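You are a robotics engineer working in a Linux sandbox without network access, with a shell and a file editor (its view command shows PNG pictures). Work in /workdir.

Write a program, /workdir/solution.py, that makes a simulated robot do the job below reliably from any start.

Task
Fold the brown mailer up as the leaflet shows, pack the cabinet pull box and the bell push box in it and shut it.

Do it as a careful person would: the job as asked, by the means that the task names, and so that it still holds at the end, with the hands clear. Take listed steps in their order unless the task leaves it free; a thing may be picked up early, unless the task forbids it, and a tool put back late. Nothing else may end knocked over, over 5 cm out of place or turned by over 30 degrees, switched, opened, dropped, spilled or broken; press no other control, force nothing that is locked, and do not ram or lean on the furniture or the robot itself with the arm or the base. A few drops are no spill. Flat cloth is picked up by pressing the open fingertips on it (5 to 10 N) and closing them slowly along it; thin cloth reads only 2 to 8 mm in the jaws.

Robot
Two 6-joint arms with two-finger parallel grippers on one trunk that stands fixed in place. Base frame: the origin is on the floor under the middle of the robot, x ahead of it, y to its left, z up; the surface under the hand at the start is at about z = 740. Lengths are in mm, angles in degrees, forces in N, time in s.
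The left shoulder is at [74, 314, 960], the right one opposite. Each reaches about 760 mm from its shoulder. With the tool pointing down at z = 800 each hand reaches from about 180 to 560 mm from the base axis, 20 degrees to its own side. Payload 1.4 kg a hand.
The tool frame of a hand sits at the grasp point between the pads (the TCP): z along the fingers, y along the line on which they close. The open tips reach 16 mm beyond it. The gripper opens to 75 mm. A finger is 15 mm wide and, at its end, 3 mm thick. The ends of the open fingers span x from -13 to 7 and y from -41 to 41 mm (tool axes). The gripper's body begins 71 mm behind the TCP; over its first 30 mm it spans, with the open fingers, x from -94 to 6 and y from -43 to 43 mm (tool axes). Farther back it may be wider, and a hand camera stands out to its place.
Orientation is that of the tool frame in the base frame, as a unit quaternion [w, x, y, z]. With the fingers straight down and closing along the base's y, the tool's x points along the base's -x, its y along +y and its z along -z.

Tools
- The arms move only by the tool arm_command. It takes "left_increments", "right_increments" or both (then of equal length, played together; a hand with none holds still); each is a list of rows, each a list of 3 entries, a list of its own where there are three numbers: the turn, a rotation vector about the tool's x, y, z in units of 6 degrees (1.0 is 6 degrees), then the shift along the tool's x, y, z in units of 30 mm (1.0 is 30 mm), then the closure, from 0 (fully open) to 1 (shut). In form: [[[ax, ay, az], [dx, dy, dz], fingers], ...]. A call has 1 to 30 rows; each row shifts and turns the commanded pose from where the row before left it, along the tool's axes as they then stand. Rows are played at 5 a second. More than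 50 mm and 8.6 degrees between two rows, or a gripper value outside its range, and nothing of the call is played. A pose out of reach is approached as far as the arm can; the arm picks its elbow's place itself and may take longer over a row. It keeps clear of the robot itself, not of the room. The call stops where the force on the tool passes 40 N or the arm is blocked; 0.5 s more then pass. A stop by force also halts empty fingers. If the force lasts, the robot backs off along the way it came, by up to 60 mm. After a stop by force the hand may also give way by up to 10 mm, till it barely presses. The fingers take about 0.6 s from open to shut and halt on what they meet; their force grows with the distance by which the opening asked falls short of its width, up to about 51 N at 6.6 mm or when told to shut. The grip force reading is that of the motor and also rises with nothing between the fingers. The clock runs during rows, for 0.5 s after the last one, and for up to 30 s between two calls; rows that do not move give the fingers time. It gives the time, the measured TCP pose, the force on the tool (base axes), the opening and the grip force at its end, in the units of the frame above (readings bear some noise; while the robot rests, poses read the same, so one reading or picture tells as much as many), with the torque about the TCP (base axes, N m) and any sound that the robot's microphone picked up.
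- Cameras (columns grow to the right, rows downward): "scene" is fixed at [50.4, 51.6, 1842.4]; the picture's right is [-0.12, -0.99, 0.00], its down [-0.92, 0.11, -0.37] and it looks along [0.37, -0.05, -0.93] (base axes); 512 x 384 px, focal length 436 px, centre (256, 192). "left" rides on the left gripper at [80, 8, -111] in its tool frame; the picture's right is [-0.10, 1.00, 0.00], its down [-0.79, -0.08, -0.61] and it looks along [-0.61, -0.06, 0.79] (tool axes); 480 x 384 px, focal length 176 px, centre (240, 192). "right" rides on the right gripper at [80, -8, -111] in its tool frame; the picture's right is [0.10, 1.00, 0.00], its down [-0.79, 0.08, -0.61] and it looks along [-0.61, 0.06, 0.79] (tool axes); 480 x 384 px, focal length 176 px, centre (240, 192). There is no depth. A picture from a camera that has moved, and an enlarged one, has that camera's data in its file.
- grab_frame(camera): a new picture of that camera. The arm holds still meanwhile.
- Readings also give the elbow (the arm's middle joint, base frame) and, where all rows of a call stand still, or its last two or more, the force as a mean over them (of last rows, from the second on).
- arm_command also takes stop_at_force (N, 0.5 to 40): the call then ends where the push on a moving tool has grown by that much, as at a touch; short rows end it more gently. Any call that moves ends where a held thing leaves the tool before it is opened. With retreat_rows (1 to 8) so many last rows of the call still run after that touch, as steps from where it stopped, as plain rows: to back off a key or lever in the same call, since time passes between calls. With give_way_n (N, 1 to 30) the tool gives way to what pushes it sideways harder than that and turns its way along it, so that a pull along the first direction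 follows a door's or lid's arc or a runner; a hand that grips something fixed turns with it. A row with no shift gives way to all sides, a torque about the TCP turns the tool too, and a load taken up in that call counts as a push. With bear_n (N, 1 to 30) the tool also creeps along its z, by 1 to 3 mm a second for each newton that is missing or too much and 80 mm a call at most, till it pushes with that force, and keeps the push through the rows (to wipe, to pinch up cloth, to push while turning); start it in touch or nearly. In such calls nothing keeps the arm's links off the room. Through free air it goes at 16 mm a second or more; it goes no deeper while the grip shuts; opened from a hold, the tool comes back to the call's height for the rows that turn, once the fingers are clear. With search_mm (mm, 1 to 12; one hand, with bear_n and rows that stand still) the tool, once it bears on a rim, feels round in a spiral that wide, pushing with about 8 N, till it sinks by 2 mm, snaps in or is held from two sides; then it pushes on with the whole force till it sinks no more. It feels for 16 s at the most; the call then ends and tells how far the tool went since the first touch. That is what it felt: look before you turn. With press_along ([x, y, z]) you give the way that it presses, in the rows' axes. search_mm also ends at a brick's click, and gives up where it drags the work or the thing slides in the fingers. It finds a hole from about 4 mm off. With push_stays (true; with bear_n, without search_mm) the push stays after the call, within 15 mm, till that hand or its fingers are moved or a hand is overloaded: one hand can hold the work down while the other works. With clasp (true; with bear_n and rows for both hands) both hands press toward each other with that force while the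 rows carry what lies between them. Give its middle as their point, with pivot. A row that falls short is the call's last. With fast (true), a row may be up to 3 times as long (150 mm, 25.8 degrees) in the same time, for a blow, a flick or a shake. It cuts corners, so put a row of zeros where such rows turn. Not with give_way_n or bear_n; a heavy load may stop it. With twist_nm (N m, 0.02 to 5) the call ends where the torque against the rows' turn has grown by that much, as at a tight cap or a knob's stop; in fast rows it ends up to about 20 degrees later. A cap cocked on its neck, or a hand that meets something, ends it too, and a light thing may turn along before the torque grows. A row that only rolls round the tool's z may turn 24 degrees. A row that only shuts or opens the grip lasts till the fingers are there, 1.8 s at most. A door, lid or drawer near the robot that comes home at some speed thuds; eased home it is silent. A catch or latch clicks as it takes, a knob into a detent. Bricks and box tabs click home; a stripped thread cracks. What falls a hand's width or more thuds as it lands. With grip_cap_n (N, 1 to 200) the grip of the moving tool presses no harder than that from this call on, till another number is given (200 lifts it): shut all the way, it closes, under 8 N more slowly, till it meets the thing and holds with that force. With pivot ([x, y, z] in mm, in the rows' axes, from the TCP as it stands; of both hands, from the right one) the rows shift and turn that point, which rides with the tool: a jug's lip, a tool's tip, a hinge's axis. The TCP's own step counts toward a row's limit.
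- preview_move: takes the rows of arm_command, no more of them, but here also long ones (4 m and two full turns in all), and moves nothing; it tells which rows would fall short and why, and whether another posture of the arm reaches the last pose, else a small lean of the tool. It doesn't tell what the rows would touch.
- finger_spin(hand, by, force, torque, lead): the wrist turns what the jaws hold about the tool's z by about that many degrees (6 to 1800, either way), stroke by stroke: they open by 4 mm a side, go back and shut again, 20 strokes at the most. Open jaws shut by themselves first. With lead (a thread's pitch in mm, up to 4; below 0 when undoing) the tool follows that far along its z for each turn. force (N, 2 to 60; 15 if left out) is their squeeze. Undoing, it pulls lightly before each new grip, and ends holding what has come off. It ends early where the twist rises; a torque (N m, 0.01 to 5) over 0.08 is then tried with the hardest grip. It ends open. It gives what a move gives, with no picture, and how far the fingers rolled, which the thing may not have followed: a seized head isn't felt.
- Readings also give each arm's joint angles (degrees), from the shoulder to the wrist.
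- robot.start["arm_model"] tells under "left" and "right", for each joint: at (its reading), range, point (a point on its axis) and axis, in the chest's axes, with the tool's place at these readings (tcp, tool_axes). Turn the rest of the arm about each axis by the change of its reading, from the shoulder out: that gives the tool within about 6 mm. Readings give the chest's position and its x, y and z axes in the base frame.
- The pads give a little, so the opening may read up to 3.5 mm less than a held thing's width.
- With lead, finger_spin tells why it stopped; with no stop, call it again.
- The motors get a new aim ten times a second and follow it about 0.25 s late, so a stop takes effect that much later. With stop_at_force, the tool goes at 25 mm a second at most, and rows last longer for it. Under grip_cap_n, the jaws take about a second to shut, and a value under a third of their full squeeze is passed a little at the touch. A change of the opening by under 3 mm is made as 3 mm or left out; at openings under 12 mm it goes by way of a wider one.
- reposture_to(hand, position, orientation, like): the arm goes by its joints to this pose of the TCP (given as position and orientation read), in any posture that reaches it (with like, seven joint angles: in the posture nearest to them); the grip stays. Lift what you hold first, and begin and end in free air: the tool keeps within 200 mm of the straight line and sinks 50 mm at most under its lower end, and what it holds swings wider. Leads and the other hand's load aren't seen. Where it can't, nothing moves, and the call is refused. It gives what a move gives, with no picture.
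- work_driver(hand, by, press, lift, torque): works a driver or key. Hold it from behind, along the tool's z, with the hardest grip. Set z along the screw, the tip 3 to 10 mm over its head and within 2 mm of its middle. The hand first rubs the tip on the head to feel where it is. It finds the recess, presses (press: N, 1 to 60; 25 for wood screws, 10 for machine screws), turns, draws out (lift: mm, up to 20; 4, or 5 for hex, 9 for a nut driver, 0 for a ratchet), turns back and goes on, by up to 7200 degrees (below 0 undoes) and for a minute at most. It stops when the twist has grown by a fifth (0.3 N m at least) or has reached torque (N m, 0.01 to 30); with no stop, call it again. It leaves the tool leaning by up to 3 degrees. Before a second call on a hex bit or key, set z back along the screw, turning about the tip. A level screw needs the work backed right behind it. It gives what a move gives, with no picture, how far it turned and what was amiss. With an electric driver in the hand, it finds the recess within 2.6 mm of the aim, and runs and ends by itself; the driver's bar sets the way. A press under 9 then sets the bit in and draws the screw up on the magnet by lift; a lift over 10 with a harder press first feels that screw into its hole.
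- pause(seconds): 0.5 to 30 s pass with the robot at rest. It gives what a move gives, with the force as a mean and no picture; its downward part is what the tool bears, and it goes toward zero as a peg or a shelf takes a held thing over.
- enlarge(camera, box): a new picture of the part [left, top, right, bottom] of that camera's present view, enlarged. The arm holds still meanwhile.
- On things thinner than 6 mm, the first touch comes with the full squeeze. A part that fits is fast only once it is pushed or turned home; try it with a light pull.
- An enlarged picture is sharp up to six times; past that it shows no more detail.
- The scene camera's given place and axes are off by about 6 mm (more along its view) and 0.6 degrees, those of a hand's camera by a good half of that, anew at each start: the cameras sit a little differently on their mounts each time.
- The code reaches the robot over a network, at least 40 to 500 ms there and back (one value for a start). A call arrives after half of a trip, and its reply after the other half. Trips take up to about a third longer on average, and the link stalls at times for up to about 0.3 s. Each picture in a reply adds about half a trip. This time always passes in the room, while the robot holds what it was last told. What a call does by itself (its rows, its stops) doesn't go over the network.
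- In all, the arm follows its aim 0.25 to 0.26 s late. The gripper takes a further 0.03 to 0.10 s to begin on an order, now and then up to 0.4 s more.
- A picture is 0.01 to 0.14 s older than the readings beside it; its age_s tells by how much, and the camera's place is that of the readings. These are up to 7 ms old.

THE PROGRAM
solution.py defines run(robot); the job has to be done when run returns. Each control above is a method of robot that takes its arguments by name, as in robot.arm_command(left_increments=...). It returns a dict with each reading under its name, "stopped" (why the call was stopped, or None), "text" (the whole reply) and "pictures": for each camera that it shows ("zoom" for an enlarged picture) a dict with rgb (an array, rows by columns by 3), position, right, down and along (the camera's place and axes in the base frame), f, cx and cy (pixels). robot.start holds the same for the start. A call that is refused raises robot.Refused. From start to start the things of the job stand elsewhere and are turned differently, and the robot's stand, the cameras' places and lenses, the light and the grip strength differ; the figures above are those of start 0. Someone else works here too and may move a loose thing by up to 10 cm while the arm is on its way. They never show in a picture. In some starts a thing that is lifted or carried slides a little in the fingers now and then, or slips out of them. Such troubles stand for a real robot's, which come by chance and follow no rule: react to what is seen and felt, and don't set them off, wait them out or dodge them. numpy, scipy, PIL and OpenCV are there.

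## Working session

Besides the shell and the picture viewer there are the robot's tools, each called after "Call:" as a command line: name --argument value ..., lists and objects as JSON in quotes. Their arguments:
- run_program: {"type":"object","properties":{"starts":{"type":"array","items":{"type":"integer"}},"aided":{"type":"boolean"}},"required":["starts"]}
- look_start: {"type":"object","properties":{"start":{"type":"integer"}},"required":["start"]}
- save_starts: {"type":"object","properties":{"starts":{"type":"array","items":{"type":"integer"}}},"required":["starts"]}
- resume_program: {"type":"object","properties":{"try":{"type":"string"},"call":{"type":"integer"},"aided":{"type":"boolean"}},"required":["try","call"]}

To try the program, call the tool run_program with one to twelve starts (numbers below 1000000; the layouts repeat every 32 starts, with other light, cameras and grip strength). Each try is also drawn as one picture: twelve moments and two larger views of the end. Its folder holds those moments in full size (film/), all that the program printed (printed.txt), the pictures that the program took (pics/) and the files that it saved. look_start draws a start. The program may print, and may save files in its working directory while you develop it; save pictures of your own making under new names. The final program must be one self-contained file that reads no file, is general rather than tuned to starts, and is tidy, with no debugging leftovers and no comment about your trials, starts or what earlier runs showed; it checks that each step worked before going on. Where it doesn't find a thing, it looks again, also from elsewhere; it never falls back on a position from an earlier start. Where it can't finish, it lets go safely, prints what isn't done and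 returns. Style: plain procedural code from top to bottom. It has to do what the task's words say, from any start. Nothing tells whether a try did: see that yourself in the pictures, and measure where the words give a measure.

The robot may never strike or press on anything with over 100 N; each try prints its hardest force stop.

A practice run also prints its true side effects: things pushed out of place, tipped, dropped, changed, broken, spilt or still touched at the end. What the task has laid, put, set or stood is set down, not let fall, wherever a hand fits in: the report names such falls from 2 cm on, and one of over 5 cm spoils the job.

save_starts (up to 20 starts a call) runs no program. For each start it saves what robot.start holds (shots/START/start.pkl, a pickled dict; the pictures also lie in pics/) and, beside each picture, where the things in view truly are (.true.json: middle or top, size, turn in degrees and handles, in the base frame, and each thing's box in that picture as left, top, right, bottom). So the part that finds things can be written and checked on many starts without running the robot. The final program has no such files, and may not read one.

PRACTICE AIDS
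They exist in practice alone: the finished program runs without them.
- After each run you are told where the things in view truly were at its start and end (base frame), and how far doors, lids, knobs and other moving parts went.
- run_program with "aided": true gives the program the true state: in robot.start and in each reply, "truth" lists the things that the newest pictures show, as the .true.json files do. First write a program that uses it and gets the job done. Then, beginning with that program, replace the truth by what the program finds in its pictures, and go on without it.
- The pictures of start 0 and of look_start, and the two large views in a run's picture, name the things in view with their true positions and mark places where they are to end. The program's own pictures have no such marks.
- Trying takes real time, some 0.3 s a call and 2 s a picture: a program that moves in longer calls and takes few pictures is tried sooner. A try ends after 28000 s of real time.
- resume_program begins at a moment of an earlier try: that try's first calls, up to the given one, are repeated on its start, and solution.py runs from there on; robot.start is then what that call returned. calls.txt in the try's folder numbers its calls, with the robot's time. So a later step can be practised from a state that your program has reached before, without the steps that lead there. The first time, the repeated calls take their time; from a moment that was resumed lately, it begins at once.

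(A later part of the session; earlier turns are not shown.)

```bash
cd /workdir && sed -n 1,420p dev/job.py
```

```text
# ---------------------------------------------------------------- small moves
def approach(hand, T, grip, check=True):
    """Goes to a pose near the mailer and makes sure that the mailer is still where it was."""
    reach_for(hand, T, grip, 2 * check)
    if check:
        glance(hand)


def pinch(hand, what, thinnest=0.8):
    move({hand: aim(hand)}, grip=1, rest=4, grip_cap_n=200)
    show(hand, 'pinch')
    if not thinnest < last[hand + '_finger_gap'] < 14:
        raise Hitch(f'{what} was missed')


def ease(hand):
    move({hand: aim(hand)}, push={hand: 0 * UP})


def check_way(hand, most):
    if np.linalg.norm(apply(aim(hand), TIP) - apply(tool_pose(hand), TIP)) > most:
        raise Hitch(f'the {hand} hand is held up')


def bear_down(hand, force):
    """Presses down with the force, or with a little less if the arm takes that for being blocked."""
    try:
        move({hand: aim(hand)}, push={hand: -force * UP}, rest=2)
    except Hitch:
        move({hand: aim(hand)}, push={hand: -0.75 * force * UP}, rest=2)


def hold(hand, R, x, y):
    """Presses the shut fingers on the mailer's floor."""
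    approach(hand, at(hand, R, [x, y, 90]), 1)
    move({hand: at(hand, R, [x, y, 8])}, step=15, rest=1)
    move({hand: at(hand, R, [x, y, 1])}, step=4)
    bear_down(hand, 20)


def let_go(hand, height=100):
    ease(hand)
    move({hand: shifted(aim(hand), height * UP)}, step=20)


def back_off():
    """Sets down what is carried, lets go and draws both hands back along their fingers; one that holds down is last."""
    order = sorted(HANDS, key=lambda hand: -arms[hand]['push'][2])
    for hand in order:
        relax(hand)
    for hand in order:
        for _ in range(3):
            try:
                ease(hand)
                if len(arms[hand]['load']) and last[hand + '_finger_gap'] > 12:
                    drop = apply(aim(hand), TIP)[2] - TABLE - 10
                    move({hand: shifted(aim(hand), -drop * UP)}, step=5, stop_at_force=8)
            except Hitch:
                pass
            try:
                arms[hand]['load'] = np.zeros((0, 4))
                move({hand: aim(hand)}, gap=min(75, last[hand + '_finger_gap'] + 18), rest=2)
                T = aim(hand)
                if T[2, 3] < TABLE + 200 and clearance(hand, [arms[hand]['q']])[0] < 40:
                    move({hand: shifted(T, -55 * T[:3, 2] + 10 * UP)}, step=12)
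                break
            except Hitch:
                pass


def see_to(what, done, step, tries=4):
    """Repeats a step, with a new look each time, till it is seen to be done."""
    for _ in range(tries):
        if done():
            return
        mark(what)
        try:
            step()
            look()
        except Hitch as why:
            print(f'{what}: {why}')
            dbg(True, 'HITCH', why)
            recover()
    if not done():
        raise Unfinished(what)


def recover():
    for _ in range(3):
        try:
            back_off()
            return look()
        except Hitch:
            pass
    raise Unfinished("the arms can't get clear")


# ---------------------------------------------------------------- making room
def room(M):
    """Least distance of the flat blank at M from the things on the table and from the robot."""
    rim = np.c_[apply(M, RIM_AT[::4]), np.zeros(len(RIM_AT[::4]))]
    return min(rim[:, 0].min() - 120, *(gap_to_block(rim, *block).min() for block in things.values()))


def first_clear(places, balls):
    """The first of some poses of the mailer that keeps the balls that go with it off the leaflet, else the clearest."""
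    spare = lambda M: min(gap_to_block(balls(M), *things[part]).min() for part in ('foot', 'face'))
    return max((table_pose(*place) for place in places), key=lambda M: min(spare(M), 14))


def choose_places():
    """Where the mailer is worked on at each stage, within the arms' reach and clear of the leaflet, and where the boxes wait."""
    def right_arm(*poses):
        return lambda M: np.vstack([arm_balls('right', joints_for('right', at('right', R, p, frame=M)), 0) for R, p in poses])
    world['flat'] = first_clear([(410 - k, 110 + 18 * k, -56 + 2 * k) for k in range(5)],
                                lambda M: np.c_[apply(M, RIM_AT), 0 * RIM_PANEL])
    world['left'] = table_pose(430, 10, -90)
    world['right'] = first_clear([(430, 10 + 15 * k, -90 - 5.5 * k) for k in range(4)], right_arm(
        (slant(180, 33), (256, -30, 1)), (slant(160, 45), (161, 106, 46)), (slant(160, 45), (129, 92, 21))))
    world['lid'] = first_clear([(442 - 9 * k, 10 - 4 * k, -92 - k) for k in range(3)], right_arm((slant(180, 20, 0), (170, 70, 135))))
    world['cabinet pull box'] = table_pose(380, world['flat'][1, 3] + 410, 0, TABLE + 10)
    world['bell push box'] = table_pose(340, -430, 0, TABLE + 10)
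    dbg(True, 'places', [(*world[k][:2, 3].round().tolist(), round(yaw_of(world[k]))) for k in ('flat', 'right', 'lid')])


def presser(hand, point):
    """Pose of shut fingers standing on a point, leaning back toward their shoulder the farther off it is."""
    away = point[:2] - [60, -300 * SIDE[hand]]
    dip = max(np.interp(np.linalg.norm(away), [330, 560, 680], [80, 55, 38]), np.interp(point[0], [300, 380], [78, 38]))
    R = slant(np.degrees(np.arctan2(away[1], away[0])), dip, -60 * SIDE[hand])
    return pose(R, point - R @ TIP)


def drag(tracks, force, check):
    """Presses a finger of each hand on the first point of its track and draws it along the track."""
    place = lambda k, up=0: {h: presser(h, track[k] + up * UP) for h, track in tracks.items()}
    for hand in tracks:
        arms[hand]['tip'] = TIP
    swing(place(0, 70), grip=1, rest=2)
    check()
    move(place(0, 6), step=15, rest=1)
    move(place(0), step=4, push={h: -force * UP for h in tracks}, rest=1)
    for k in range(1, 6):
        pull = {h: track[k] - track[k - 1] for h, track in tracks.items()}
        move(place(k), step=10, push={h: 0.55 * force * v / max(np.linalg.norm(v), 5) - force * UP for h, v in pull.items()})
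    move({h: aim(h) for h in tracks}, push={h: 0 * UP for h in tracks})
    move({h: shifted(aim(h), 70 * UP) for h in tracks}, step=15)


def drag_blank():
    """Slides and turns the flat blank one stroke toward its place, about its middle and clear of the other things."""
    middle = twist([0, 55, 0, 0, 0, 0])
    start, goal = world['M'] @ middle, world['flat'] @ middle
    turn = rotvec(goal[:3, :3] @ start[:3, :3].T)[2]
    way_to = lambda end: [between(start, end, s) @ inv(middle) for s in np.linspace(0, 1, 6)]

    def cost(end):
        tight = np.maximum(min(15, room(world['M']), room(world['flat'])) - np.array([room(M) for M in way_to(end)[1:]]), 0).sum()
        left, unturned = apart(end, goal)
        return 6 * tight + left * (0.3 if unturned > 1 else 1) + 3 * unturned + 3 * max(apart(start, end)[0] - 170, 0)
    ends = [pose(rot(UP, np.clip(turn, -most, most)) @ start[:3, :3], goal[:3, 3] + shift)
            for most in (50, 25, 0) for shift in grid((0, -40, 40), (0, 50, -50, -100, -160), [0])]
    way = way_to(min(ends, key=cost))
    spots = np.array([(x, y, 0.5) for x, y in [(0, 0), (0, 95), (0, 185), (0, -95), (60, 190), (-60, 190), (0, 275)]
                      + [(s * x, y) for s in (1, -1) for x, y in ((135, 0), (203, 0), (120, 92), (120, -92), (60, 95), (60, -95))]])
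    tracks = np.array([apply(M, spots) for M in way])
    reach = {h: np.linalg.norm(tracks[..., :2] - [60, -300 * SIDE[h]], axis=-1) for h in HANDS}
    strain = {h: np.maximum(np.abs(reach[h] - 400) - 70, 0).max(0) + 2 * np.maximum(310 - tracks[..., 0], 0).max(0) for h in HANDS}
    across = (tracks[:, :, None, 1] - tracks[:, None, :, 1]).min(0)
    total = strain['left'][:, None] + strain['right'] + 3 * np.maximum(190 - across, 0) - 0.1 * np.minimum(across, 320)
    picks = np.unravel_index(total.argmin(), total.shape)
    dbg(True, 'drag', way[-1][:2, 3].round(), round(yaw_of(way[-1])), spots[picks[0]][:2], spots[picks[1]][:2], round(total.min()))
    drag({h: tracks[:, k] for h, k in zip(HANDS, picks)}, 7, lambda: glance('right'))


def stands_at(place, slack=1.0):
    shift, turn = apart(world['M'], world[place])
    return shift < 16 * slack and turn < 4.5 * slack


# ---------------------------------------------------------------- handling the two boxes
def hand_for(name):
    return 'left' if ITEMS[name][0] == 'teal' else 'right'


def check_item(hand, name):
    """Looks at a box from the hand that is about to take it."""
    before = things[name][0]
    if not fit_item([take(hand)], name, before, 130):
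        raise Hitch(f'the {name} is not where it was')
    where()
    shift, turn = apart(before, things[name][0])
    return shift < 25 and min(turn, 180 - turn) < 15


def item_grip(P, way, lean, along=0):
    """Tool pose with the jaws across a box at P, its camera toward one end or the other (way) and leaning from there."""
    R = rot([0, 1, 0], lean) @ axes([0, 0, -1], x=[1, 0, 0])
    return pose(rot(UP, way) @ P[:3, :3], P[:3, 3]) @ pose(R, [along, 0, -1] - R @ TIP)


def best_grip(hand, name, put, leans):
    """The way and lean that suit both the box's place and the goal, and the degrees that they leave the joints."""
    def margin(way, lean):
        poses = item_grip(things[name][0], way, lean), put(lean)
        return min(posture(hand, shifted(T, up * UP))[1] for T in poses for up in (0, 70))
    way, lean = max([(way, lean) for way in (0, 180) for lean in leans], key=lambda o: min(20, margin(*o)) - abs(o[1]) / 10)
    return way, lean, margin(way, lean)


def pick(hand, name, way, lean):
    """Takes a box in a light grip; gives the tool's pose."""
    half = ITEMS[name][1]
    before = things[name][0]
    reach_for(hand, shifted(item_grip(before, way, lean), 70 * UP), 0)
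    if not check_item(hand, name):
        raise Hitch(f'the {name} has been moved')
    T = item_grip(things[name][0], way + 180 * (apart(before, things[name][0])[1] > 90), lean)
    move({hand: shifted(T, 25 * UP)}, step=20, rest=1)
    settle(hand)
    move({hand: T}, step=10, rest=1)
    check_way(hand, 8)
    move({hand: T}, grip=1, rest=6, grip_cap_n=15)
    check_load(hand, name)
    ends = apply(inv(T) @ things.pop(name)[0], grid(np.linspace(-1, 1, 6) * (half[0] - 10), [-12, 12], [0]))
    arms[hand]['load'] = np.c_[ends, np.full(len(ends), 12)]
    return T


def check_load(hand, name):
    show(hand, 'load')
    if np.abs(2 * ITEMS[name][1][1:] - 1 - last[hand + '_finger_gap']).min() > 4:
        raise Hitch(f'the {name} is not in the fingers')


def release(hand, gap):
    move({hand: aim(hand)}, gap=gap, rest=3)
    arms[hand]['load'] = np.zeros((0, 4))


def refind(name):
    """Looks for a box from above the place where it should be, then everywhere."""
    hand = hand_for(name)
    spot = things[name][0] if name in things else world[name]
    reach_for(hand, presser(hand, spot[:3, 3] + 190 * UP), 0)
    if not fit_item([take(hand)], name, spot, 130):
        find_item(name)
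    where()


def park(name):
    """Sets a box aside, out of the blank's way; one beyond reach is first drawn nearer."""
    hand = hand_for(name)
    refind(name)
    put = lambda lean: item_grip(world[name], 180, lean)
    way, lean, margin = best_grip(hand, name, put, (0, -12, 12, 24))
    dbg(True, 'park', name, way, lean, round(margin))
    if margin < 6:
        top = things[name][0][:3, 3] + 10 * UP
        pull = 130 * unit([*([200, -330 * SIDE[hand]] - top[:2]), 0])
        drag({hand: [top + s * pull for s in np.linspace(0, 1, 6)]}, 6, lambda: None)
        things[name] = (shifted(things[name][0], pull), things[name][1])
    else:
        T = pick(hand, name, way, lean)
        move({hand: [shifted(T, 16 * UP), shifted(put(lean), 16 * UP)]}, step=18)
        move({hand: put(lean)}, step=6, rest=1)
        release(hand, 75)
        move({hand: shifted(put(lean), 80 * UP)}, step=20)
    refind(name)


def parked(name):
    return name in things and np.linalg.norm((things[name][0] - world[name])[:2, 3]) < 45


def in_mailer(name):
    """Where a box lies in the mailer frame, if it lies in the mailer."""
    if name in things:
        spot = (inv(world['M']) @ things[name][0])[:3, 3]
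        if (np.abs(spot[:2]) < [75, 50]).all():
            return spot


def look_inside(*names):
    reach_for('right', at('right', slant(130, 70, -100), [7, -41, 114]), 0)
    views = [take('right')]
    for name in names:
        if not fit_item(views, name, shifted(world['M'], 12 * UP), 70):
            find_item(name)
    where()


def pack(name, spot, tilt):
    """Sets a box on the mailer's floor, the hand leaning away from the lid."""
    hand, half = hand_for(name), ITEMS[name][1]
    refind(name)
    height = 1.5 + half[1] * np.sin(np.radians(tilt)) + 9 * np.cos(np.radians(tilt))
    put = lambda lean: at(hand, leaning(tilt, lean), [*spot, height])
    way, lean, margin = best_grip(hand, name, put, (0, 10, 20, 30))
    if margin < 3:
        return park(name)
    T = pick(hand, name, way, lean)
    B, back = put(lean), own(hand, [0, -np.tan(np.radians(tilt)), 1])
    move({hand: shifted(T, 90 * UP)}, step=20)
    swing({hand: shifted(B, 60 * back + 30 * UP)})
    check_load(hand, name)
    move({hand: shifted(B, 30 * UP)}, step=15, rest=1)
    settle(hand)
    move({hand: B}, step=5, push={hand: -2 * UP}, rest=1)
    show(hand, 'down')
    release(hand, 2 * half[1] + 7)
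    move({hand: shifted(B, 90 * back)}, step=12, push={hand: 0 * UP})
    swing({hand: rest_pose(hand)}, grip=0)
    look_inside(name, *(other for other in ITEMS if in_mailer(other) is not None))


def leaning(tilt, lean):
    """Tool pointing down, tilted away from the lid and leaning to its own side."""
    return rot([1, 0, 0], tilt) @ rot([0, 1, 0], lean) @ axes([0, 0, -1], x=[1, 0, 0])


def push_bell_box(end):
    """Pushes the bell push box forward to Y = end with a finger behind it."""
    x, start, _ = in_mailer('bell push box')
    behind = min(start + 38, 48)
    place = lambda y, z: at('right', leaning(28, 15), [x, y, z])
    approach('right', place(behind - 25, 90), 1)
    move({'right': place(behind, 30)}, step=15, rest=1)
    settle('right')
    move({'right': [place(behind, 12), place(end + 30, 12)]}, step=4, rest=2)
    settle('right')
    show('right', 'slid')
    move({'right': [place(end + 35, 17), place(end + 2, 100)]}, step=15)
    look_inside('bell push box')


def draw_bell_box(end):
    """Draws the bell push box back to Y = end with a finger on its top, while the left hand holds the mailer."""
    x, start, _ = in_mailer('bell push box')
    place = lambda y, z: at('right', leaning(12, 30), [max(x, 10), y + 8, z])
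    approach('left', astride_side('left', 110), 0.6)
    move({'left': astride_side('left', 52)}, step=15, rest=1)
    settle('left')
    pinch('left', 'the side wall', 5)
    bear_down('left', 10)
    above = shifted(place(start, 21), own('right', [45, -10, 85]))
    approach('right', above, 1, check=False)
    move({'right': place(start, 30)}, step=15, rest=1)
    settle('right')
    move({'right': place(start, 21)}, step=4, push={'right': -5 * UP}, rest=1)
    move({'right': place(end, 21)}, step=4, push={'right': own('right', [0, 3.5, -5])}, rest=2)
    show('right', 'slid')
    ease('right')
    move({'right': above}, step=15)
    ease('left')
    move({'left': aim('left')}, grip=0.6, rest=2)
    let_go('left', 70)
    swing({'left': rest_pose('left')}, grip=0)
    look_inside(*ITEMS)


# ---------------------------------------------------------------- front and back wall
def crease_torque(angle, length=190):
    """N mm that a crease takes while it is being bent to that angle."""
    return (13 * min(1, angle / 15) + 0.36 * angle) * 4.0 * length / 190


def prise(hand, panel, hinge, out, length, camera, lean, top=45):
    """Bends a flat panel up a little: one finger bears behind its crease, the other lifts its edge."""
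    out, hinge = np.array([*out, 0.0]), np.array([*hinge, 1.5])
    gap = min(75, length + 11)
    camera = np.array([*camera, 0.0])
    flat = rot(np.cross(UP, camera), lean) @ axes([0, 0, -1], x=camera)
    heel = np.array([7, -np.sign(flat[:, 1] @ out) * gap / 2, 15])
    place = lambda a, up=0: at(hand, rot(np.cross(out, UP), a) @ flat, hinge + (length + 5 - gap) * out + up * UP, heel)
    bear = lambda share: heel * [1, share * SIDE[hand], 1]
    approach(hand, place(-4, 60), 1 - gap / 75)
    move({hand: place(-4, 5)}, step=15, rest=2)
    settle(hand)
    arms[hand]['tip'] = bear(0)
    move({hand: place(-4, -1)}, step=3)
    move({hand: place(-4, -2)}, push={hand: -8 * UP}, rest=1)
    show(hand, 'touch')
    arms[hand]['tip'] = bear(0.4)
    move({hand: place(-4, -3)}, push={hand: -18 * UP}, rest=1)
    move({hand: aim(hand)}, grip=1, rest=6, grip_cap_n=12)
    show(hand, 'edge')
    arms[hand]['tip'] = bear(1)
    if last[hand + '_finger_gap'] < length - 14:
        raise Hitch(f'the edge of the {panel} was missed')
    move({hand: place(top, -2)}, turn=3, rest=1)
    folds[panel] = 18
    show(hand, 'prised')
    move({hand: aim(hand)}, grip=0, rest=2)
    ease(hand)
    move({hand: place(top / 2, 60)}, step=15)


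def slide_under(hand, R, start, end, height):
    """Sets the shut fingers down beside a bent panel and slides them under its edge."""
    approach(hand, at(hand, R, [*start, 32]), 1, check=False)
    move({hand: at(hand, R, [*start, 8])}, step=15, rest=1)
    settle(hand)
    move({hand: [at(hand, R, [*start, height]), at(hand, R, [*end, height])]}, step=6, rest=1)
    show(hand, 'under')
    check_way(hand, 13)


def raise_front():
    """Pushes the front wall over till it nearly lies on the floor, so that it springs back upright."""
    if folds['front'] < 15 and not stands_at('flat', 3):
        return drag_blank()
    if folds['front'] < 15:
        return prise('left', 'front', (30, -HALF_Y), (0, -1), 66.2, (1, 0), 20, 52 - folds['front'] / 2)

    def spot(a, off=5):
        r, x, heading, dip = (np.interp(a, [25, 45, 65, 90, 115, 140], v) for v in (
            [55, 53, 47, 41, 42, 46], [62, 58, 54, 50, 50, 50], [113, 113, 124, 138, 138, 138], [33, 33, 40, 52, 55, 57]))
```

```bash
cd /workdir && sed -n 420,760p dev/job.py
```

```text
            [55, 53, 47, 41, 42, 46], [62, 58, 54, 50, 50, 50], [113, 113, 124, 138, 138, 138], [33, 33, 40, 52, 55, 57]))
        c, s = np.cos(np.radians(a)), np.sin(np.radians(a))
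        T = at('right', slant(heading, dip), [x, -(HALF_Y + r * c + off * s), max(1.5, r * s - off * c)])
        return T, own('right', [0, s, c]) * crease_torque(a) / r
    hold('left', slant(180, 58), 10, 25)
    if folds['front'] < 35:
        slide_under('right', slant(113, 33), (65, -146), (65, np.interp(folds['front'], [15, 22], [-122, -116])), 2.5)
    else:
        approach('right', spot(folds['front'] - 10, 45)[0], 1, check=False)
    for a in (25, 45, 65, 90, 115, 140):
        if a > folds['front']:
            move({'right': spot(a)[0]}, step=8, turn=4, push={'right': spot(a)[1]})
            show('right', a)
            if a < 50:
                check_way('right', 26)
    move({'right': at('right', slant(138, 59), [50, -14, 17])}, step=6, push={'right': -15 * UP}, rest=40)
    show('right', 'pressed')
    move({'right': at('right', slant(138, 56), [50, -45, 46])}, step=10, push={'right': 0 * UP})
    move({'right': [at('right', slant(138, 55), p) for p in ([50, -85, 46], [60, -110, 90])]}, step=15)
    let_go('left')
    folds.update({'front': 88, 'left front ear': -25, 'right front ear': -25})


def wing_grip(a, bend=None, depth=114):
    """The left hand's hold on the lid's wing while the back wall stands at angle a."""
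    if bend is None:
        bend = np.interp(a, [0, 30, 60, 90, 115, 145], [30, 25, 15, -5, -22, -36])
    F = panel_frames({'back': a, 'right wing': bend})['right wing']
    heading = np.interp(world['flat'][1, 3], [110, 182], [191, 195])
    return at('left', F[:3, :3] @ slant(heading, 0), apply(F, [depth, 192, 0]))


def raise_back():
    """Takes the lid by its wing and swings it with the back wall far over the floor, so that they stay up."""
    start = folds['back'] * (folds['back'] > 12)
    if not stands_at('flat', 3):
        return bring_to('flat') if folds['front'] > 60 else drag_blank()
    if not start and folds['left wing'] < 6:
        return prise('left', 'left wing', (87.1, 190), (1, 0), 57.1, (0, -1), 34)
    hold('right', slant(146, 50, 60), 52, -8)
    grip = wing_grip(start, folds['left wing'] if start else None)
    before = shifted(grip, own('left', [42, 0, 0]))
    approach('left', shifted(before, 60 * UP), 0.62, check=False)
    move({'left': shifted(before, 6 * UP)}, step=15, rest=1)
    settle('left')
    move({'left': [before, grip]}, step=6, rest=1)
    pinch('left', "the lid's wing")
    for a in range(17, 90, 14):
        if a - 7 > start:
            normal = own('left', [0, -np.sin(np.radians(a)), np.cos(np.radians(a))])
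            move({'left': [wing_grip(a - 7), wing_grip(a)]}, step=14, turn=4, push={'left': normal * crease_torque(a) / 80})
    show('left', 'upright')
    move({'left': aim('left')}, push={'left': -6 * UP})
    folds['back'] = 90
    let_go('right', 30)
    move({'right': at('right', slant(146, 50, 60), [135, -35, 90])}, step=20)
    swing({'right': rest_pose('right')})
    move({'left': [wing_grip(a) for a in np.arange(95.5, 149, 6.5)]}, step=10, turn=4, rest=10)
    show('left', 'over')
    move({'left': [wing_grip(a) for a in (135, 120, 105, 90, 78)]}, step=14, turn=4, push={'left': -2 * UP})
    ease('left')
    move({'left': aim('left')}, grip=0.3, rest=2)
    move({'left': wing_grip(78, None, 175)}, step=15)
    folds.update({'back': 70, 'left wing': 0})


def front_grip(hand, lift=0, frame=None):
    F = panel_frames({'front': folds['front']})['front']
    return at(hand, F[:3, :3] @ axes([-0.4, 1, 0], x=[1, 0, 0]), apply(F, [55, -HALF_Y - 42 - lift, 0]), frame=frame)


def front_margin(hand, goal):
    """Degrees that the joints have to spare when the hand brings the mailer to the goal."""
    return min(posture(hand, front_grip(hand, lift, M))[1] for M in (world['M'], goal) for lift in (0, 70))


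def take_front(hand, goal):
    """Pinches the front wall and slides the mailer by it to the goal."""
    if front_margin(hand, goal) < min(6, front_margin(OTHER[hand], goal) - 3):
        take_front(OTHER[hand], goal)
        leave_front(OTHER[hand])
        look()
    approach(hand, front_grip(hand, 70), 0.45)
    move({hand: front_grip(hand)}, step=15, rest=1)
    settle(hand)
    pinch(hand, 'the front wall')
    start, way = world['M'], []
    if max(apart(start, goal) / np.array([8, 3])) > 1:
        for s in np.linspace(0, 1, 7)[1:]:
            world['M'] = pose(between(start, goal, s)[:3, :3], between(start, goal, s * s)[:3, 3])
            way.append(front_grip(hand))
        move({hand: way}, step=15, turn=4, rest=1)


def lean_front(hand, angle, force=12):
    """Holds the mailer down by its front wall, which stands at the given angle."""
    folds['front'] = angle
    along = own(hand, [0, np.cos(np.radians(angle)), -np.sin(np.radians(angle))])
    move({hand: aim(hand)}, push={hand: -force / 2 * UP})
    move({hand: front_grip(hand)}, step=6, turn=4, push={hand: force * along}, rest=1)
    show(hand, 'lean')
    follow(hand, front_grip(hand))
    move({hand: front_grip(hand)})


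def follow(hand, grip):
    """Moves the believed place of the mailer by as much as the hand that grips it is off its grip."""
    world['M'] = shifted(world['M'], (apply(tool_pose(hand), TIP) - apply(grip, TIP)) * [1, 1, 0])


def leave_front(hand):
    ease(hand)
    move({hand: aim(hand)}, grip=0.5, rest=2)
    move({hand: front_grip(hand, 80)}, step=20)


def bring_to(place):
    hand = 'right' if yaw_of(world['M']) > -95 else 'left'
    take_front(hand, world[place])
    lean_front(hand, 87)
    leave_front(hand)


# ---------------------------------------------------------------- ears and sides
def fold_ear(hand, wall):
    """Sweeps an ear round till it lies against its wall, so that it springs back square."""
    back, turned = wall == 'back', 0.7 * (-90 - yaw_of(world[hand]))
    rests = folds[f'{hand} {wall} ear']

    def spot(e, out=0, up=0):
        if back:
            pushed = min(folds[wall] + (18 if rests < 10 else 4), 77)
            stands = np.interp(e, [-20, 25, 90, 135, 175], np.minimum([folds[wall], 77, 77, 65, 54], pushed))
            reach, height = np.interp(e, [20, 66, 130], [45, 41, 40]), np.interp(e, [-22, 20, 130], [27, 24, 26])
            R = slant(*(np.interp(e, [40, 130], v) for v in ([160, 120 + turned], [45, 50], [90, 107])))
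        else:
            stands, reach, height = folds[wall], 40, -30
            R = slant(np.interp(e, [-20, 40], [170, 150]) + turned, 60, np.interp(e, [-20, 60], [20, 90]))
        F = panel_frames({wall: stands, f'right {wall} ear': e})[f'right {wall} ear']
        return at(hand, R, apply(F, [94.9 + reach + out, np.sign(height) * HALF_Y + height, -5]) + up * UP), own(hand, F[:3, 2])
    first = min(30, rests) - 22
    approach(hand, spot(first, 32, 30)[0] if back else spot(first, 5, 80)[0], 1, check=False)
    move({hand: spot(first)[0]}, step=15)
    show(hand, 'behind')
    for e in range(33 * int(first > -15), 166, 33):
        force = (2.6 if back else 1.6) * (e > rests + 20)
        move({hand: [spot(e - 16)[0], spot(e)[0]]}, step=10, turn=5, push={hand: spot(e)[1] * force})
        settle(hand, within=7, tries=2, most=4)
        show(hand, f'ear {e}')
    move({hand: spot(175)[0]}, step=5, rest=10)
    show(hand, wall + ' ear')
    arms[hand]['trim'] = np.zeros(6)
    move({hand: [spot(130)[0], spot(100)[0], spot(70)[0]]}, step=12, push={hand: 0 * UP})
    move({hand: spot(70, 0, 70)[0]}, step=20)
    folds[f'{hand} {wall} ear'] = 92


def open_ears(hand):
    return [wall for wall in ('back', 'front') if folds[f'{hand} {wall} ear'] < 80]


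def fold_ears(hand):
    holder, walls = OTHER[hand], open_ears(hand)
    take_front(holder, world[hand])
    for wall in walls:
        lean_front(holder, 90 if wall == 'back' else 74)
        fold_ear(hand, wall)
    swing({hand: rest_pose(hand)})
    lean_front(holder, 87)
    leave_front(holder)


def side_home(hand):
    return folds[hand + ' outer'] > 80


def hold_back_ear(hand):
    """Takes a back ear between the fingers and presses it down, which stands the back wall upright."""
    def grip(wall, ear, up=0):
        F = panel_frames({'back': wall, 'right back ear': ear})['right back ear']
        R = F[:3, :3] @ panel_frames({'back': 90, 'right back ear': 90})['right back ear'][:3, :3].T
        return at(hand, R @ slant(90, 42, 0), apply(F, [94.9 + 38, HALF_Y + 30, 0]) + up * UP)
    wall, ear = folds['back'], folds[hand + ' back ear']
    approach(hand, grip(wall, ear, 70), 0.5)
    move({hand: grip(wall, ear)}, step=15, rest=1)
    settle(hand)
    pinch(hand, 'the ear')
    move({hand: aim(hand)}, push={hand: -5 * UP})
    move({hand: grip(89, 90)}, step=4, turn=3, push={hand: -10 * UP})
    bear_down(hand, 15)
    show(hand, 'upright')
    folds.update({'back': 90, hand + ' back ear': 90})


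def side_frame(outer, top=0, inner=0):
    return panel_frames({'right outer': outer, 'right top': top, 'right inner': inner})['right inner']


def over_side(dip, tilt=22):
    """Tool pointing inward and down at a side, leaning away from the lid."""
    return slant(180, dip) @ rot([0, 1, 0], -tilt)


def lift_side(hand):
    """Tips the mailer up by its front wall, slides a finger under a side and lifts that, so that it stays half way up."""
    def under(outer, reach, off):
        F = side_frame(outer, 3, 2)
        return at(hand, over_side(33, 0), apply(F, [172 + reach, -30, -off])), own(hand, F[:3, 2])
    holder = OTHER[hand]
    take_front(holder, world[hand])
    move({holder: front_grip(holder, 32)}, step=8, rest=1)
    show(holder, 'tipped')
    slide_under(hand, over_side(33, 0), (256, -30), (218, -30), 4)
    move({hand: under(10, 46, 14)[0], holder: front_grip(holder)}, step=6, rest=1)
    lean_front(holder, 87)
    for *way, force in ((25, 46, 9, 1.5), (50, 44, 4, 1.5), (74, 42, 3, 1.5), (40, 46, 6, 0), (32, 86, 16, 0)):
        T, normal = under(*way)
        move({hand: T}, step=10, push={hand: normal * force}, rest=1)
        show(hand, f'lift {way}')
    folds[hand + ' outer'] = 34
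    swing({hand: rest_pose(hand)})
    leave_front(holder)


def stand_side(hand, y, tilt):
    """Stands a curled side upright by its outer wall, with one finger behind that and the other over the curl."""
    rests = folds[hand + ' outer']
    for k, outer in enumerate((rests - 14, rests, (rests + 90) / 2, 89)):
        R = over_side(max(25, outer - 45), np.interp(outer, [30, 80], [20, tilt]))
        F = panel_frames({'right outer': outer})['right outer']
        lower = np.array([1.5, -np.sign(R[2, 1] - R[0, 1]) * 75 / 2, 15])
        T = at(hand, R, apply(F, [HALF_X + np.interp(outer, [50, 90], [46, 38]), y, -3]), lower)
        if k == 0:
            approach(hand, shifted(T, -45 * T[:3, 2]), 0, check=False)
            arms[hand]['tip'] = lower * [1, SIDE[hand], 1]
        move({hand: T}, step=8, turn=3, push={hand: own(hand, F[:3, 2]) * 0.7 * k}, rest=1)
        show(hand, f'stand {outer:.0f}', arms[hand]['tip'])


def roll_side(hand, y, tilt):
    """Rolls a side over the ears between the open fingers, at Y = y, and squeezes it together."""
    def place(outer, top, inner, reach, dip, clear):
        tip = apply(side_frame(outer, top, inner), [172 + reach, y, -3])
        R = over_side(dip, np.interp(outer, [30, 80], [20, tilt]))
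        inside = apply(inv(side_frame(outer)), tip)[2]
        gap = min(75, (inside + clear) / np.cos(np.radians(outer - dip)))
        upper = np.array([1.5, np.sign(R[2, 1] - R[0, 1]) * gap / 2, 15])
        return at(hand, R, tip, upper), gap, upper * [1, SIDE[hand], 1]
    rests = [folds[f'{hand} {part}'] for part in ('outer', 'top', 'inner')]
    ways = [(89, 97, 14, 40, 58, 4, 4), (88, 98, 38, 44, 72, 4, 3), (87, 97, 56, 46, 82, 3, 2), (87, 95, 68, 44, 90, 3, 0)]
    if rests[1] + rests[2] > 40:
        stand_side(hand, y, tilt)
        ways = [(90, 78, 10, 42, 48, 1, 2.5)] + [(*way[:5], 1, way[6]) for way in ways]
    else:
        T, gap, _ = place(rests[0] - 12, *rests[1:], 46, 33, 28)
        approach(hand, T, 1 - gap / 75, check=False)
        ways = [(rests[0] + 6, 2, 2, 46, 33, 30, 1.5), (62, 4, 3, 44, 33, 40, 1.5), (80, 5, 4, 40, 33, 40, 2),
                (90, 14, 9, 38, 33, 26, 4.5), (90, 42, 8, 38, 34, 10, 4), (90, 72, 8, 38, 40, 5, 3.5)] + ways
        ways = [(*np.maximum(way[:3], rests), *way[3:]) for way in ways]
    for *way, force in ways:
        T, gap, arms[hand]['tip'] = place(*way)
        move({hand: T}, step=8, turn=3, gap=gap, push={hand: own(hand, side_frame(*way[:3])[:3, 2]) * force}, rest=1)
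        show(hand, f'roll {np.round(way[:3])}', arms[hand]['tip'])
        check_way(hand, 28)
    arms[hand]['tip'], deep = TIP, astride_side(hand, 13, y, tilt)
    move({hand: aim(hand)}, gap=32, rest=1)
    move({hand: shifted(deep, own(hand, [-6, 0, 0]))}, step=5, rest=1)
    move({hand: deep}, step=1.5, gap=12, rest=1)
    move({hand: deep}, grip=1, rest=6, grip_cap_n=200)
    show(hand, 'squeeze')
    if not 6 < last[hand + '_finger_gap'] < 12:
        raise Hitch(f"the {hand} side won't close")
    follow(hand, deep)
    folds.update({f'{hand} {part}': 90 for part in ('outer', 'top', 'inner', 'front ear', 'back ear')}, front=90, back=90)


def astride_side(hand, z, y=-18, tilt=22):
    return at(hand, over_side(90, tilt), [95, y, z])


def seat_side(hand):
    """Squeezes a rolled side, draws its inner wall down till its tabs click and presses on its top."""
    world[hand + ' pressed'] = world.get(hand + ' pressed', 0) + 1
    move({hand: aim(hand)}, gap=26, rest=2)
    move({hand: astride_side(hand, 24)}, step=10, rest=1)
    move({hand: aim(hand)}, grip=1, rest=5, grip_cap_n=200)
    move({hand: aim(hand)}, grip=1, rest=3, grip_cap_n=10)
    for force in (6, 11, 15, 19):
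        if not clicked():
            move({hand: astride_side(hand, 20)}, push={hand: -force * UP}, rest=2)
            show(hand, f'draw {force}')
    ease(hand)
    move({hand: aim(hand)}, gap=28, rest=2)
    move({hand: astride_side(hand, 80, y=-8)}, step=12)
    move({hand: aim(hand)}, gap=4, rest=3)
    settle(hand)
    for force in (6, 15):
        move({hand: astride_side(hand, 71, y=-8)}, step=3, push={hand: -force * UP}, rest=2)
    show(hand, 'seat')
    let_go(hand, 50)


def clicked():
    return sum(sound.count('click') for sound in sounds) >= 2


def close_side(hand):
    """Rolls a side in and seats it while the other hand holds the mailer down."""
    holder = OTHER[hand]
    by_front = side_home(holder)
    if by_front:
        take_front(holder, world[hand])
        lean_front(holder, 88, 15)
    else:
        if not (stands_at(hand) and 85 < folds['front'] < 90.7):
            bring_to(hand)
            look()
        hold_back_ear(holder)
    sounds.clear()
    roll_side(hand, *((-20, 22) if by_front else (8, 35)))
    seat_side(hand)
    swing({hand: rest_pose(hand)})
    if by_front:
        leave_front(holder)
    else:
        ease(holder)
        move({holder: aim(holder)}, grip=0.5, rest=2)
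        let_go(holder)


def fold_side(hand):
    """Does what a side needs next; one that stands rolled in without having clicked is pressed down again."""
    if side_home(hand):
        approach(hand, astride_side(hand, 110), 0.6)
        move({hand: astride_side(hand, 75)}, step=15, rest=1)
        settle(hand)
        seat_side(hand)
    elif open_ears(hand):
        fold_ears(hand)
    elif folds[hand + ' outer'] < 20:
        lift_side(hand)
```

```bash
cd /workdir && sed -n 760,980p dev/job.py
```

```text
        lift_side(hand)
    else:
        world[hand + ' pressed'] = 0
        close_side(hand)


def side_seated(hand):
    return side_home(hand) and (clicked() or world.get(hand + ' pressed', 0) >= 3)


# ---------------------------------------------------------------- the lid
def lid_frame(lid, flap=None):
    return panel_frames({'back': 90, 'lid': lid, 'flap': flap or 0})['lid' if flap is None else 'flap']


def straddle(hand, x, front, behind, lid=None, y=196):
    """Fingers from the side astride the lid, their tips x from its middle and so far before and behind it."""
    F = lid_frame(folds['lid'] if lid is None else lid)
    R = F[:3, :3] @ rot(UP, 20) @ axes([-1, 0, 0], x=[0, -1, 0])
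    return at(hand, R, apply(F, [x, y, (front + behind) / 2]))


def follow_wing(hand, path):
    for angle, reach, force in path:
        c, s = np.cos(np.radians(angle)), np.sin(np.radians(angle))
        front, behind = reach * s - 3 * c - 2.5 * (angle < 80), np.interp(angle, [85, 110], [-9, -2.5])
        push = own(hand, lid_frame(folds['lid'])[:3, :3] @ [-s, 0, max(c, 0)]) * force
        T = straddle(hand, 87.1 + reach * c + 3 * s, front, behind, y=np.interp(angle, [50, 138], [176, 196]))
        move({hand: T}, step=8, gap=front - behind, push={hand: push}, rest=1)
        show(hand, f'wing {angle}')


def fold_wing(hand, check, gap):
    """Folds a wing over between the opening fingers and squeezes it toward the lid till they are gap apart."""
    path = [step for step in ((15, 42, 2.5), (40, 40, 3.5), (65, 39, 3.5), (90, 40, 3), (115, 38, 3), (138, 36, 2))
            if step[0] > folds[hand + ' wing'] - 10]
    behind = min(-14, folds[hand + ' wing'] - 10)
    front = behind if path[0][0] < 50 else 34
    approach(hand, straddle(hand, 170, front, behind, y=176), 1 - (front - behind) / 75, check)
    move({hand: straddle(hand, 133 + (behind + 14) / 3, front, behind, y=176)}, step=15, rest=1)
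    settle(hand)
    follow_wing(hand, path)
    move({hand: straddle(hand, 57, gap - 1.5, -1.5)}, step=3, gap=gap, push={hand: 0 * UP})
    folds[hand + ' wing'] = 175


def free_wing(hand):
    follow_wing(hand, [(140, 36, 0), (115, 39, 0), (90, 41, 0)])
    move({hand: straddle(hand, 135, 40, -9, y=186)}, step=15)
    folds[hand + ' wing'] = 100


def flap_grip(flap, x=65):
    """The right hand's hold on the tuck flap from the side."""
    F = lid_frame(folds['lid'], flap)
    return at('right', F[:3, :3] @ rot(UP, 9) @ axes([-1, 0, 0], x=[0, -1, 0]), apply(F, [x, 268.6, 0]))


def fold_flap():
    """Pinches the tuck flap and turns it square; it springs half way back."""
    start = folds['flap']
    approach('right', flap_grip(start, 115), 0.55, check=False)
    for x in (92, 65):
        move({'right': flap_grip(start, x)}, step=10, rest=1)
        settle('right')
    pinch('right', 'the tuck flap')
    move({'right': [flap_grip(a) for a in np.linspace(start, 87, 9)[1:]]}, step=8, turn=4, rest=16)
    show('right', 'flap')
    move({'right': [flap_grip(a) for a in (75, 64, 52)]}, step=8, turn=4, rest=1)
    move({'right': aim('right')}, gap=30, rest=2)
    move({'right': flap_grip(52, 120)}, step=15)
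    folds['flap'] = 48


def crease_lid():
    """Tips the clamped lid most of the way down and lets it come back, so that it rests leaning forward."""
    tipped = lambda angles: {'left': [straddle('left', 57, 4.5, -1.5, a) for a in angles]}
    move(tipped(np.linspace(folds['lid'], 55, 8)[1:]), step=8, turn=3, push={'left': -6 * UP}, rest=8)
    show('left', 'tipped')
    move(tipped((45, 35, 26)), step=8, turn=3, push={'left': -3 * UP})
    ease('left')
    folds['lid'] = 26


def lid_ready():
    return min(folds['left wing'], folds['right wing']) > 90 and folds['flap'] > 36 and folds['lid'] > 17


def ready_lid():
    """With the left hand clamping its wing on the lid, folds the flap and the other wing, then creases the lid."""
    upright = folds['lid'] < 12 and folds['flap'] < 25
    if upright:
        take_front('right', world['lid'])
        lean_front('right', 90)
        look(['left'])
    fold_wing('left', not upright, 6)
    pinch('left', 'the wing', 3.5)
    move({'left': aim('left')}, push={'left': -10 * UP})
    if upright:
        leave_front('right')
    look(['right'])
    if folds['flap'] <= 36:
        fold_flap()
    if folds['right wing'] <= 90:
        fold_wing('right', False, 9.5 if folds['right wing'] < 70 else 6)
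        move({'right': aim('right')}, rest=10)
        show('right', 'wing')
        free_wing('right')
    look(['right'])
    if folds['flap'] > 36 and folds['right wing'] > 90 and folds['lid'] <= 17:
        swing({'right': rest_pose('right')})
        crease_lid()
    ease('left')
    free_wing('left')


def astride_lid(point, finger, gap, dip):
    """The right hand's pose with its lower (1) or upper (-1) fingertip at a point, pointing toward the lid's hinge."""
    return at('right', leaning(90 - dip, 28), point, [5, finger * gap / 2, 15])


def on_lid(lid, dip):
    return astride_lid(apply(lid_frame(lid), [8, 247.6 - 32, -2.5]), -1, 75, dip)


def press_lid(start, force):
    """Presses the lid home with one finger of the right hand."""
    arms['right'].update(tip=np.array([5, -75 / 2, 15]), trim=np.zeros(6))
    move({'right': on_lid(start, 68)}, step=3, gap=75, rest=2)
    move({'right': [on_lid((start + 90) / 2, 72), on_lid(90, 75)]}, step=5, push={'right': -4 * UP}, rest=2)
    move({'right': aim('right')}, push={'right': -force * UP}, rest=15)
    show('right', 'home')
    world['lid home'] = (tool_pose('right') - aim('right'))[2, 3] < -2.5
    ease('right')
    move({'right': shifted(aim('right'), own('right', [0, -20, 70]))}, step=8)
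    folds.update(lid=91 if world['lid home'] else 84, flap=92)


def tuck_lid():
    """Lowers the lid with one finger on it and one guiding the flap in, while the left hand backs the mailer."""
    lid, flap = folds['lid'], folds['flap']
    stop = lambda y, z: at('left', slant(180, 38, 0), [-3, y, z])
    nudge = lambda lid, flap: astride_lid(apply(lid_frame(lid, flap), [8, 247.6 + 32, -2.5]), 1, 37, 55)
    approach('right', shifted(nudge(lid, flap), 45 * UP), 1 - 37 / 75)
    arms['right']['tip'] = np.array([5, 37 / 2, 15])
    move({'right': shifted(nudge(lid, flap), 8 * UP)}, step=12, rest=1)
    settle('right')
    first = np.maximum((lid, flap), (47, 56))
    move({'right': [nudge(*w) for w in np.linspace((lid, flap), first, 4)]}, step=6, push={'right': -1 * UP}, rest=1)
    lid, flap = first
    folds.update(lid=lid, flap=flap)
    approach('left', stop(90, 100), 1, check=False)
    move({'left': stop(76, 52)}, step=12, rest=1)
    settle('left')
    move({'left': stop(68, 52)}, step=3, rest=1, push={'left': own('left', [0, -1, 0])})
    for goal, force, down in (((48, 72), 3, 0), ((50, 88), 5, 1), ((52, 103), 6, 2), ((55, 115), 7, 3), ((62, 115), 7, 3), ((69, 112), 6, 3)):
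        way = np.linspace((lid, flap), np.maximum(goal, first), 3)[1:]
        lid, flap = way[-1]
        push = own('right', lid_frame(lid, flap)[:3, 2]) * force - down * UP
        move({'right': [nudge(*w) for w in way], 'left': [aim('left')] * 2}, step=5, rest=1,
             push={'right': push, 'left': -0.8 * push * [1, 1, 0]})
        settle('right', within=3, tries=2, most=4)
        show('right', f'tuck {goal}')
    move({'right': nudge(72, 104), 'left': aim('left')}, step=3, push={'right': -3 * UP, 'left': 0 * UP}, rest=1)
    press_lid(74, 10)
    move({'left': [stop(80, 60), stop(85, 120)]}, step=15)


def shut_lid():
    """Does what the lid needs next."""
    if folds['lid'] > 72 and folds['flap'] > 80:
        approach('right', shifted(on_lid(folds['lid'], 68), 40 * UP), 0)
        press_lid(folds['lid'] - 3, 18)
    elif lid_ready():
        tuck_lid()
    else:
        ready_lid()


# ---------------------------------------------------------------- the job
def do_job():
    teal, red = ITEMS
    if 'flat' not in world:
        take_stock()
        choose_places()
    if 'calibrated' not in world:
        for name in ITEMS:
            see_to(f'set the {name} aside', lambda: parked(name), lambda: park(name), 5)
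        see_to('move the blank within reach', lambda: stands_at('flat', 1.12), drag_blank, 14)
        see_to('calibrate the arms', lambda: world.get('calibrated'), lambda: world.update(calibrated=calibrate(7, 4)))
    if 'walls' not in world:
        loose.update(['left wing', 'front', 'left front ear', 'right front ear'])
        if folds['front'] < 3:
            see_to('lift the wing', lambda: folds['left wing'] > 6, raise_back, 6)
        see_to('raise the front wall', lambda: folds['front'] > 80, raise_front, 8)
        loose.update(['back', 'lid', 'left back ear', 'right back ear'])
        see_to('raise the back wall', lambda: folds['back'] > 60, raise_back)
        world['walls'] = True
        see_to('square the mailer up', lambda: stands_at('right'), lambda: bring_to('right'))
    for hand in ('right', 'left'):
        see_to(f'fold the {hand} ears in', lambda: not open_ears(hand), lambda: fold_ears(hand))
    for hand in ('right', 'left'):
        if not world.get(hand + ' seated'):
            loose.add(hand + ' outer')
            see_to(f'lift the {hand} side', lambda: folds[hand + ' outer'] > 20, lambda: lift_side(hand))
    for hand in ('right', 'left'):
        if not world.get(hand + ' seated'):
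            sounds.clear()
            loose.update([hand + ' top', hand + ' inner', hand + ' wing'])
            see_to(f'roll the {hand} side in', lambda: side_seated(hand), lambda: fold_side(hand), 7)
            world[hand + ' seated'] = True
            hold_fast(f'{hand} {part}' for part in ('outer', 'top', 'inner', 'front ear', 'back ear'))
    hold_fast(['front', 'back'])
    see_to(f'pack the {red}', lambda: in_mailer(red) is not None, lambda: pack(red, (10, 0), 10), 6)
    if in_mailer(teal) is None:
        see_to('make room beside it', lambda: in_mailer(red)[1] < -17, lambda: push_bell_box(-24))
    see_to(f'pack the {teal}', lambda: in_mailer(teal) is not None, lambda: pack(teal, (-2.5, 32), 24), 6)
    see_to('make room for the flap', lambda: in_mailer(red)[1] > -23, lambda: draw_bell_box(-13))
    loose.add('flap')
    see_to('shut the lid', lambda: world.get('lid home') and folds['lid'] > 86, shut_lid, 8)
```

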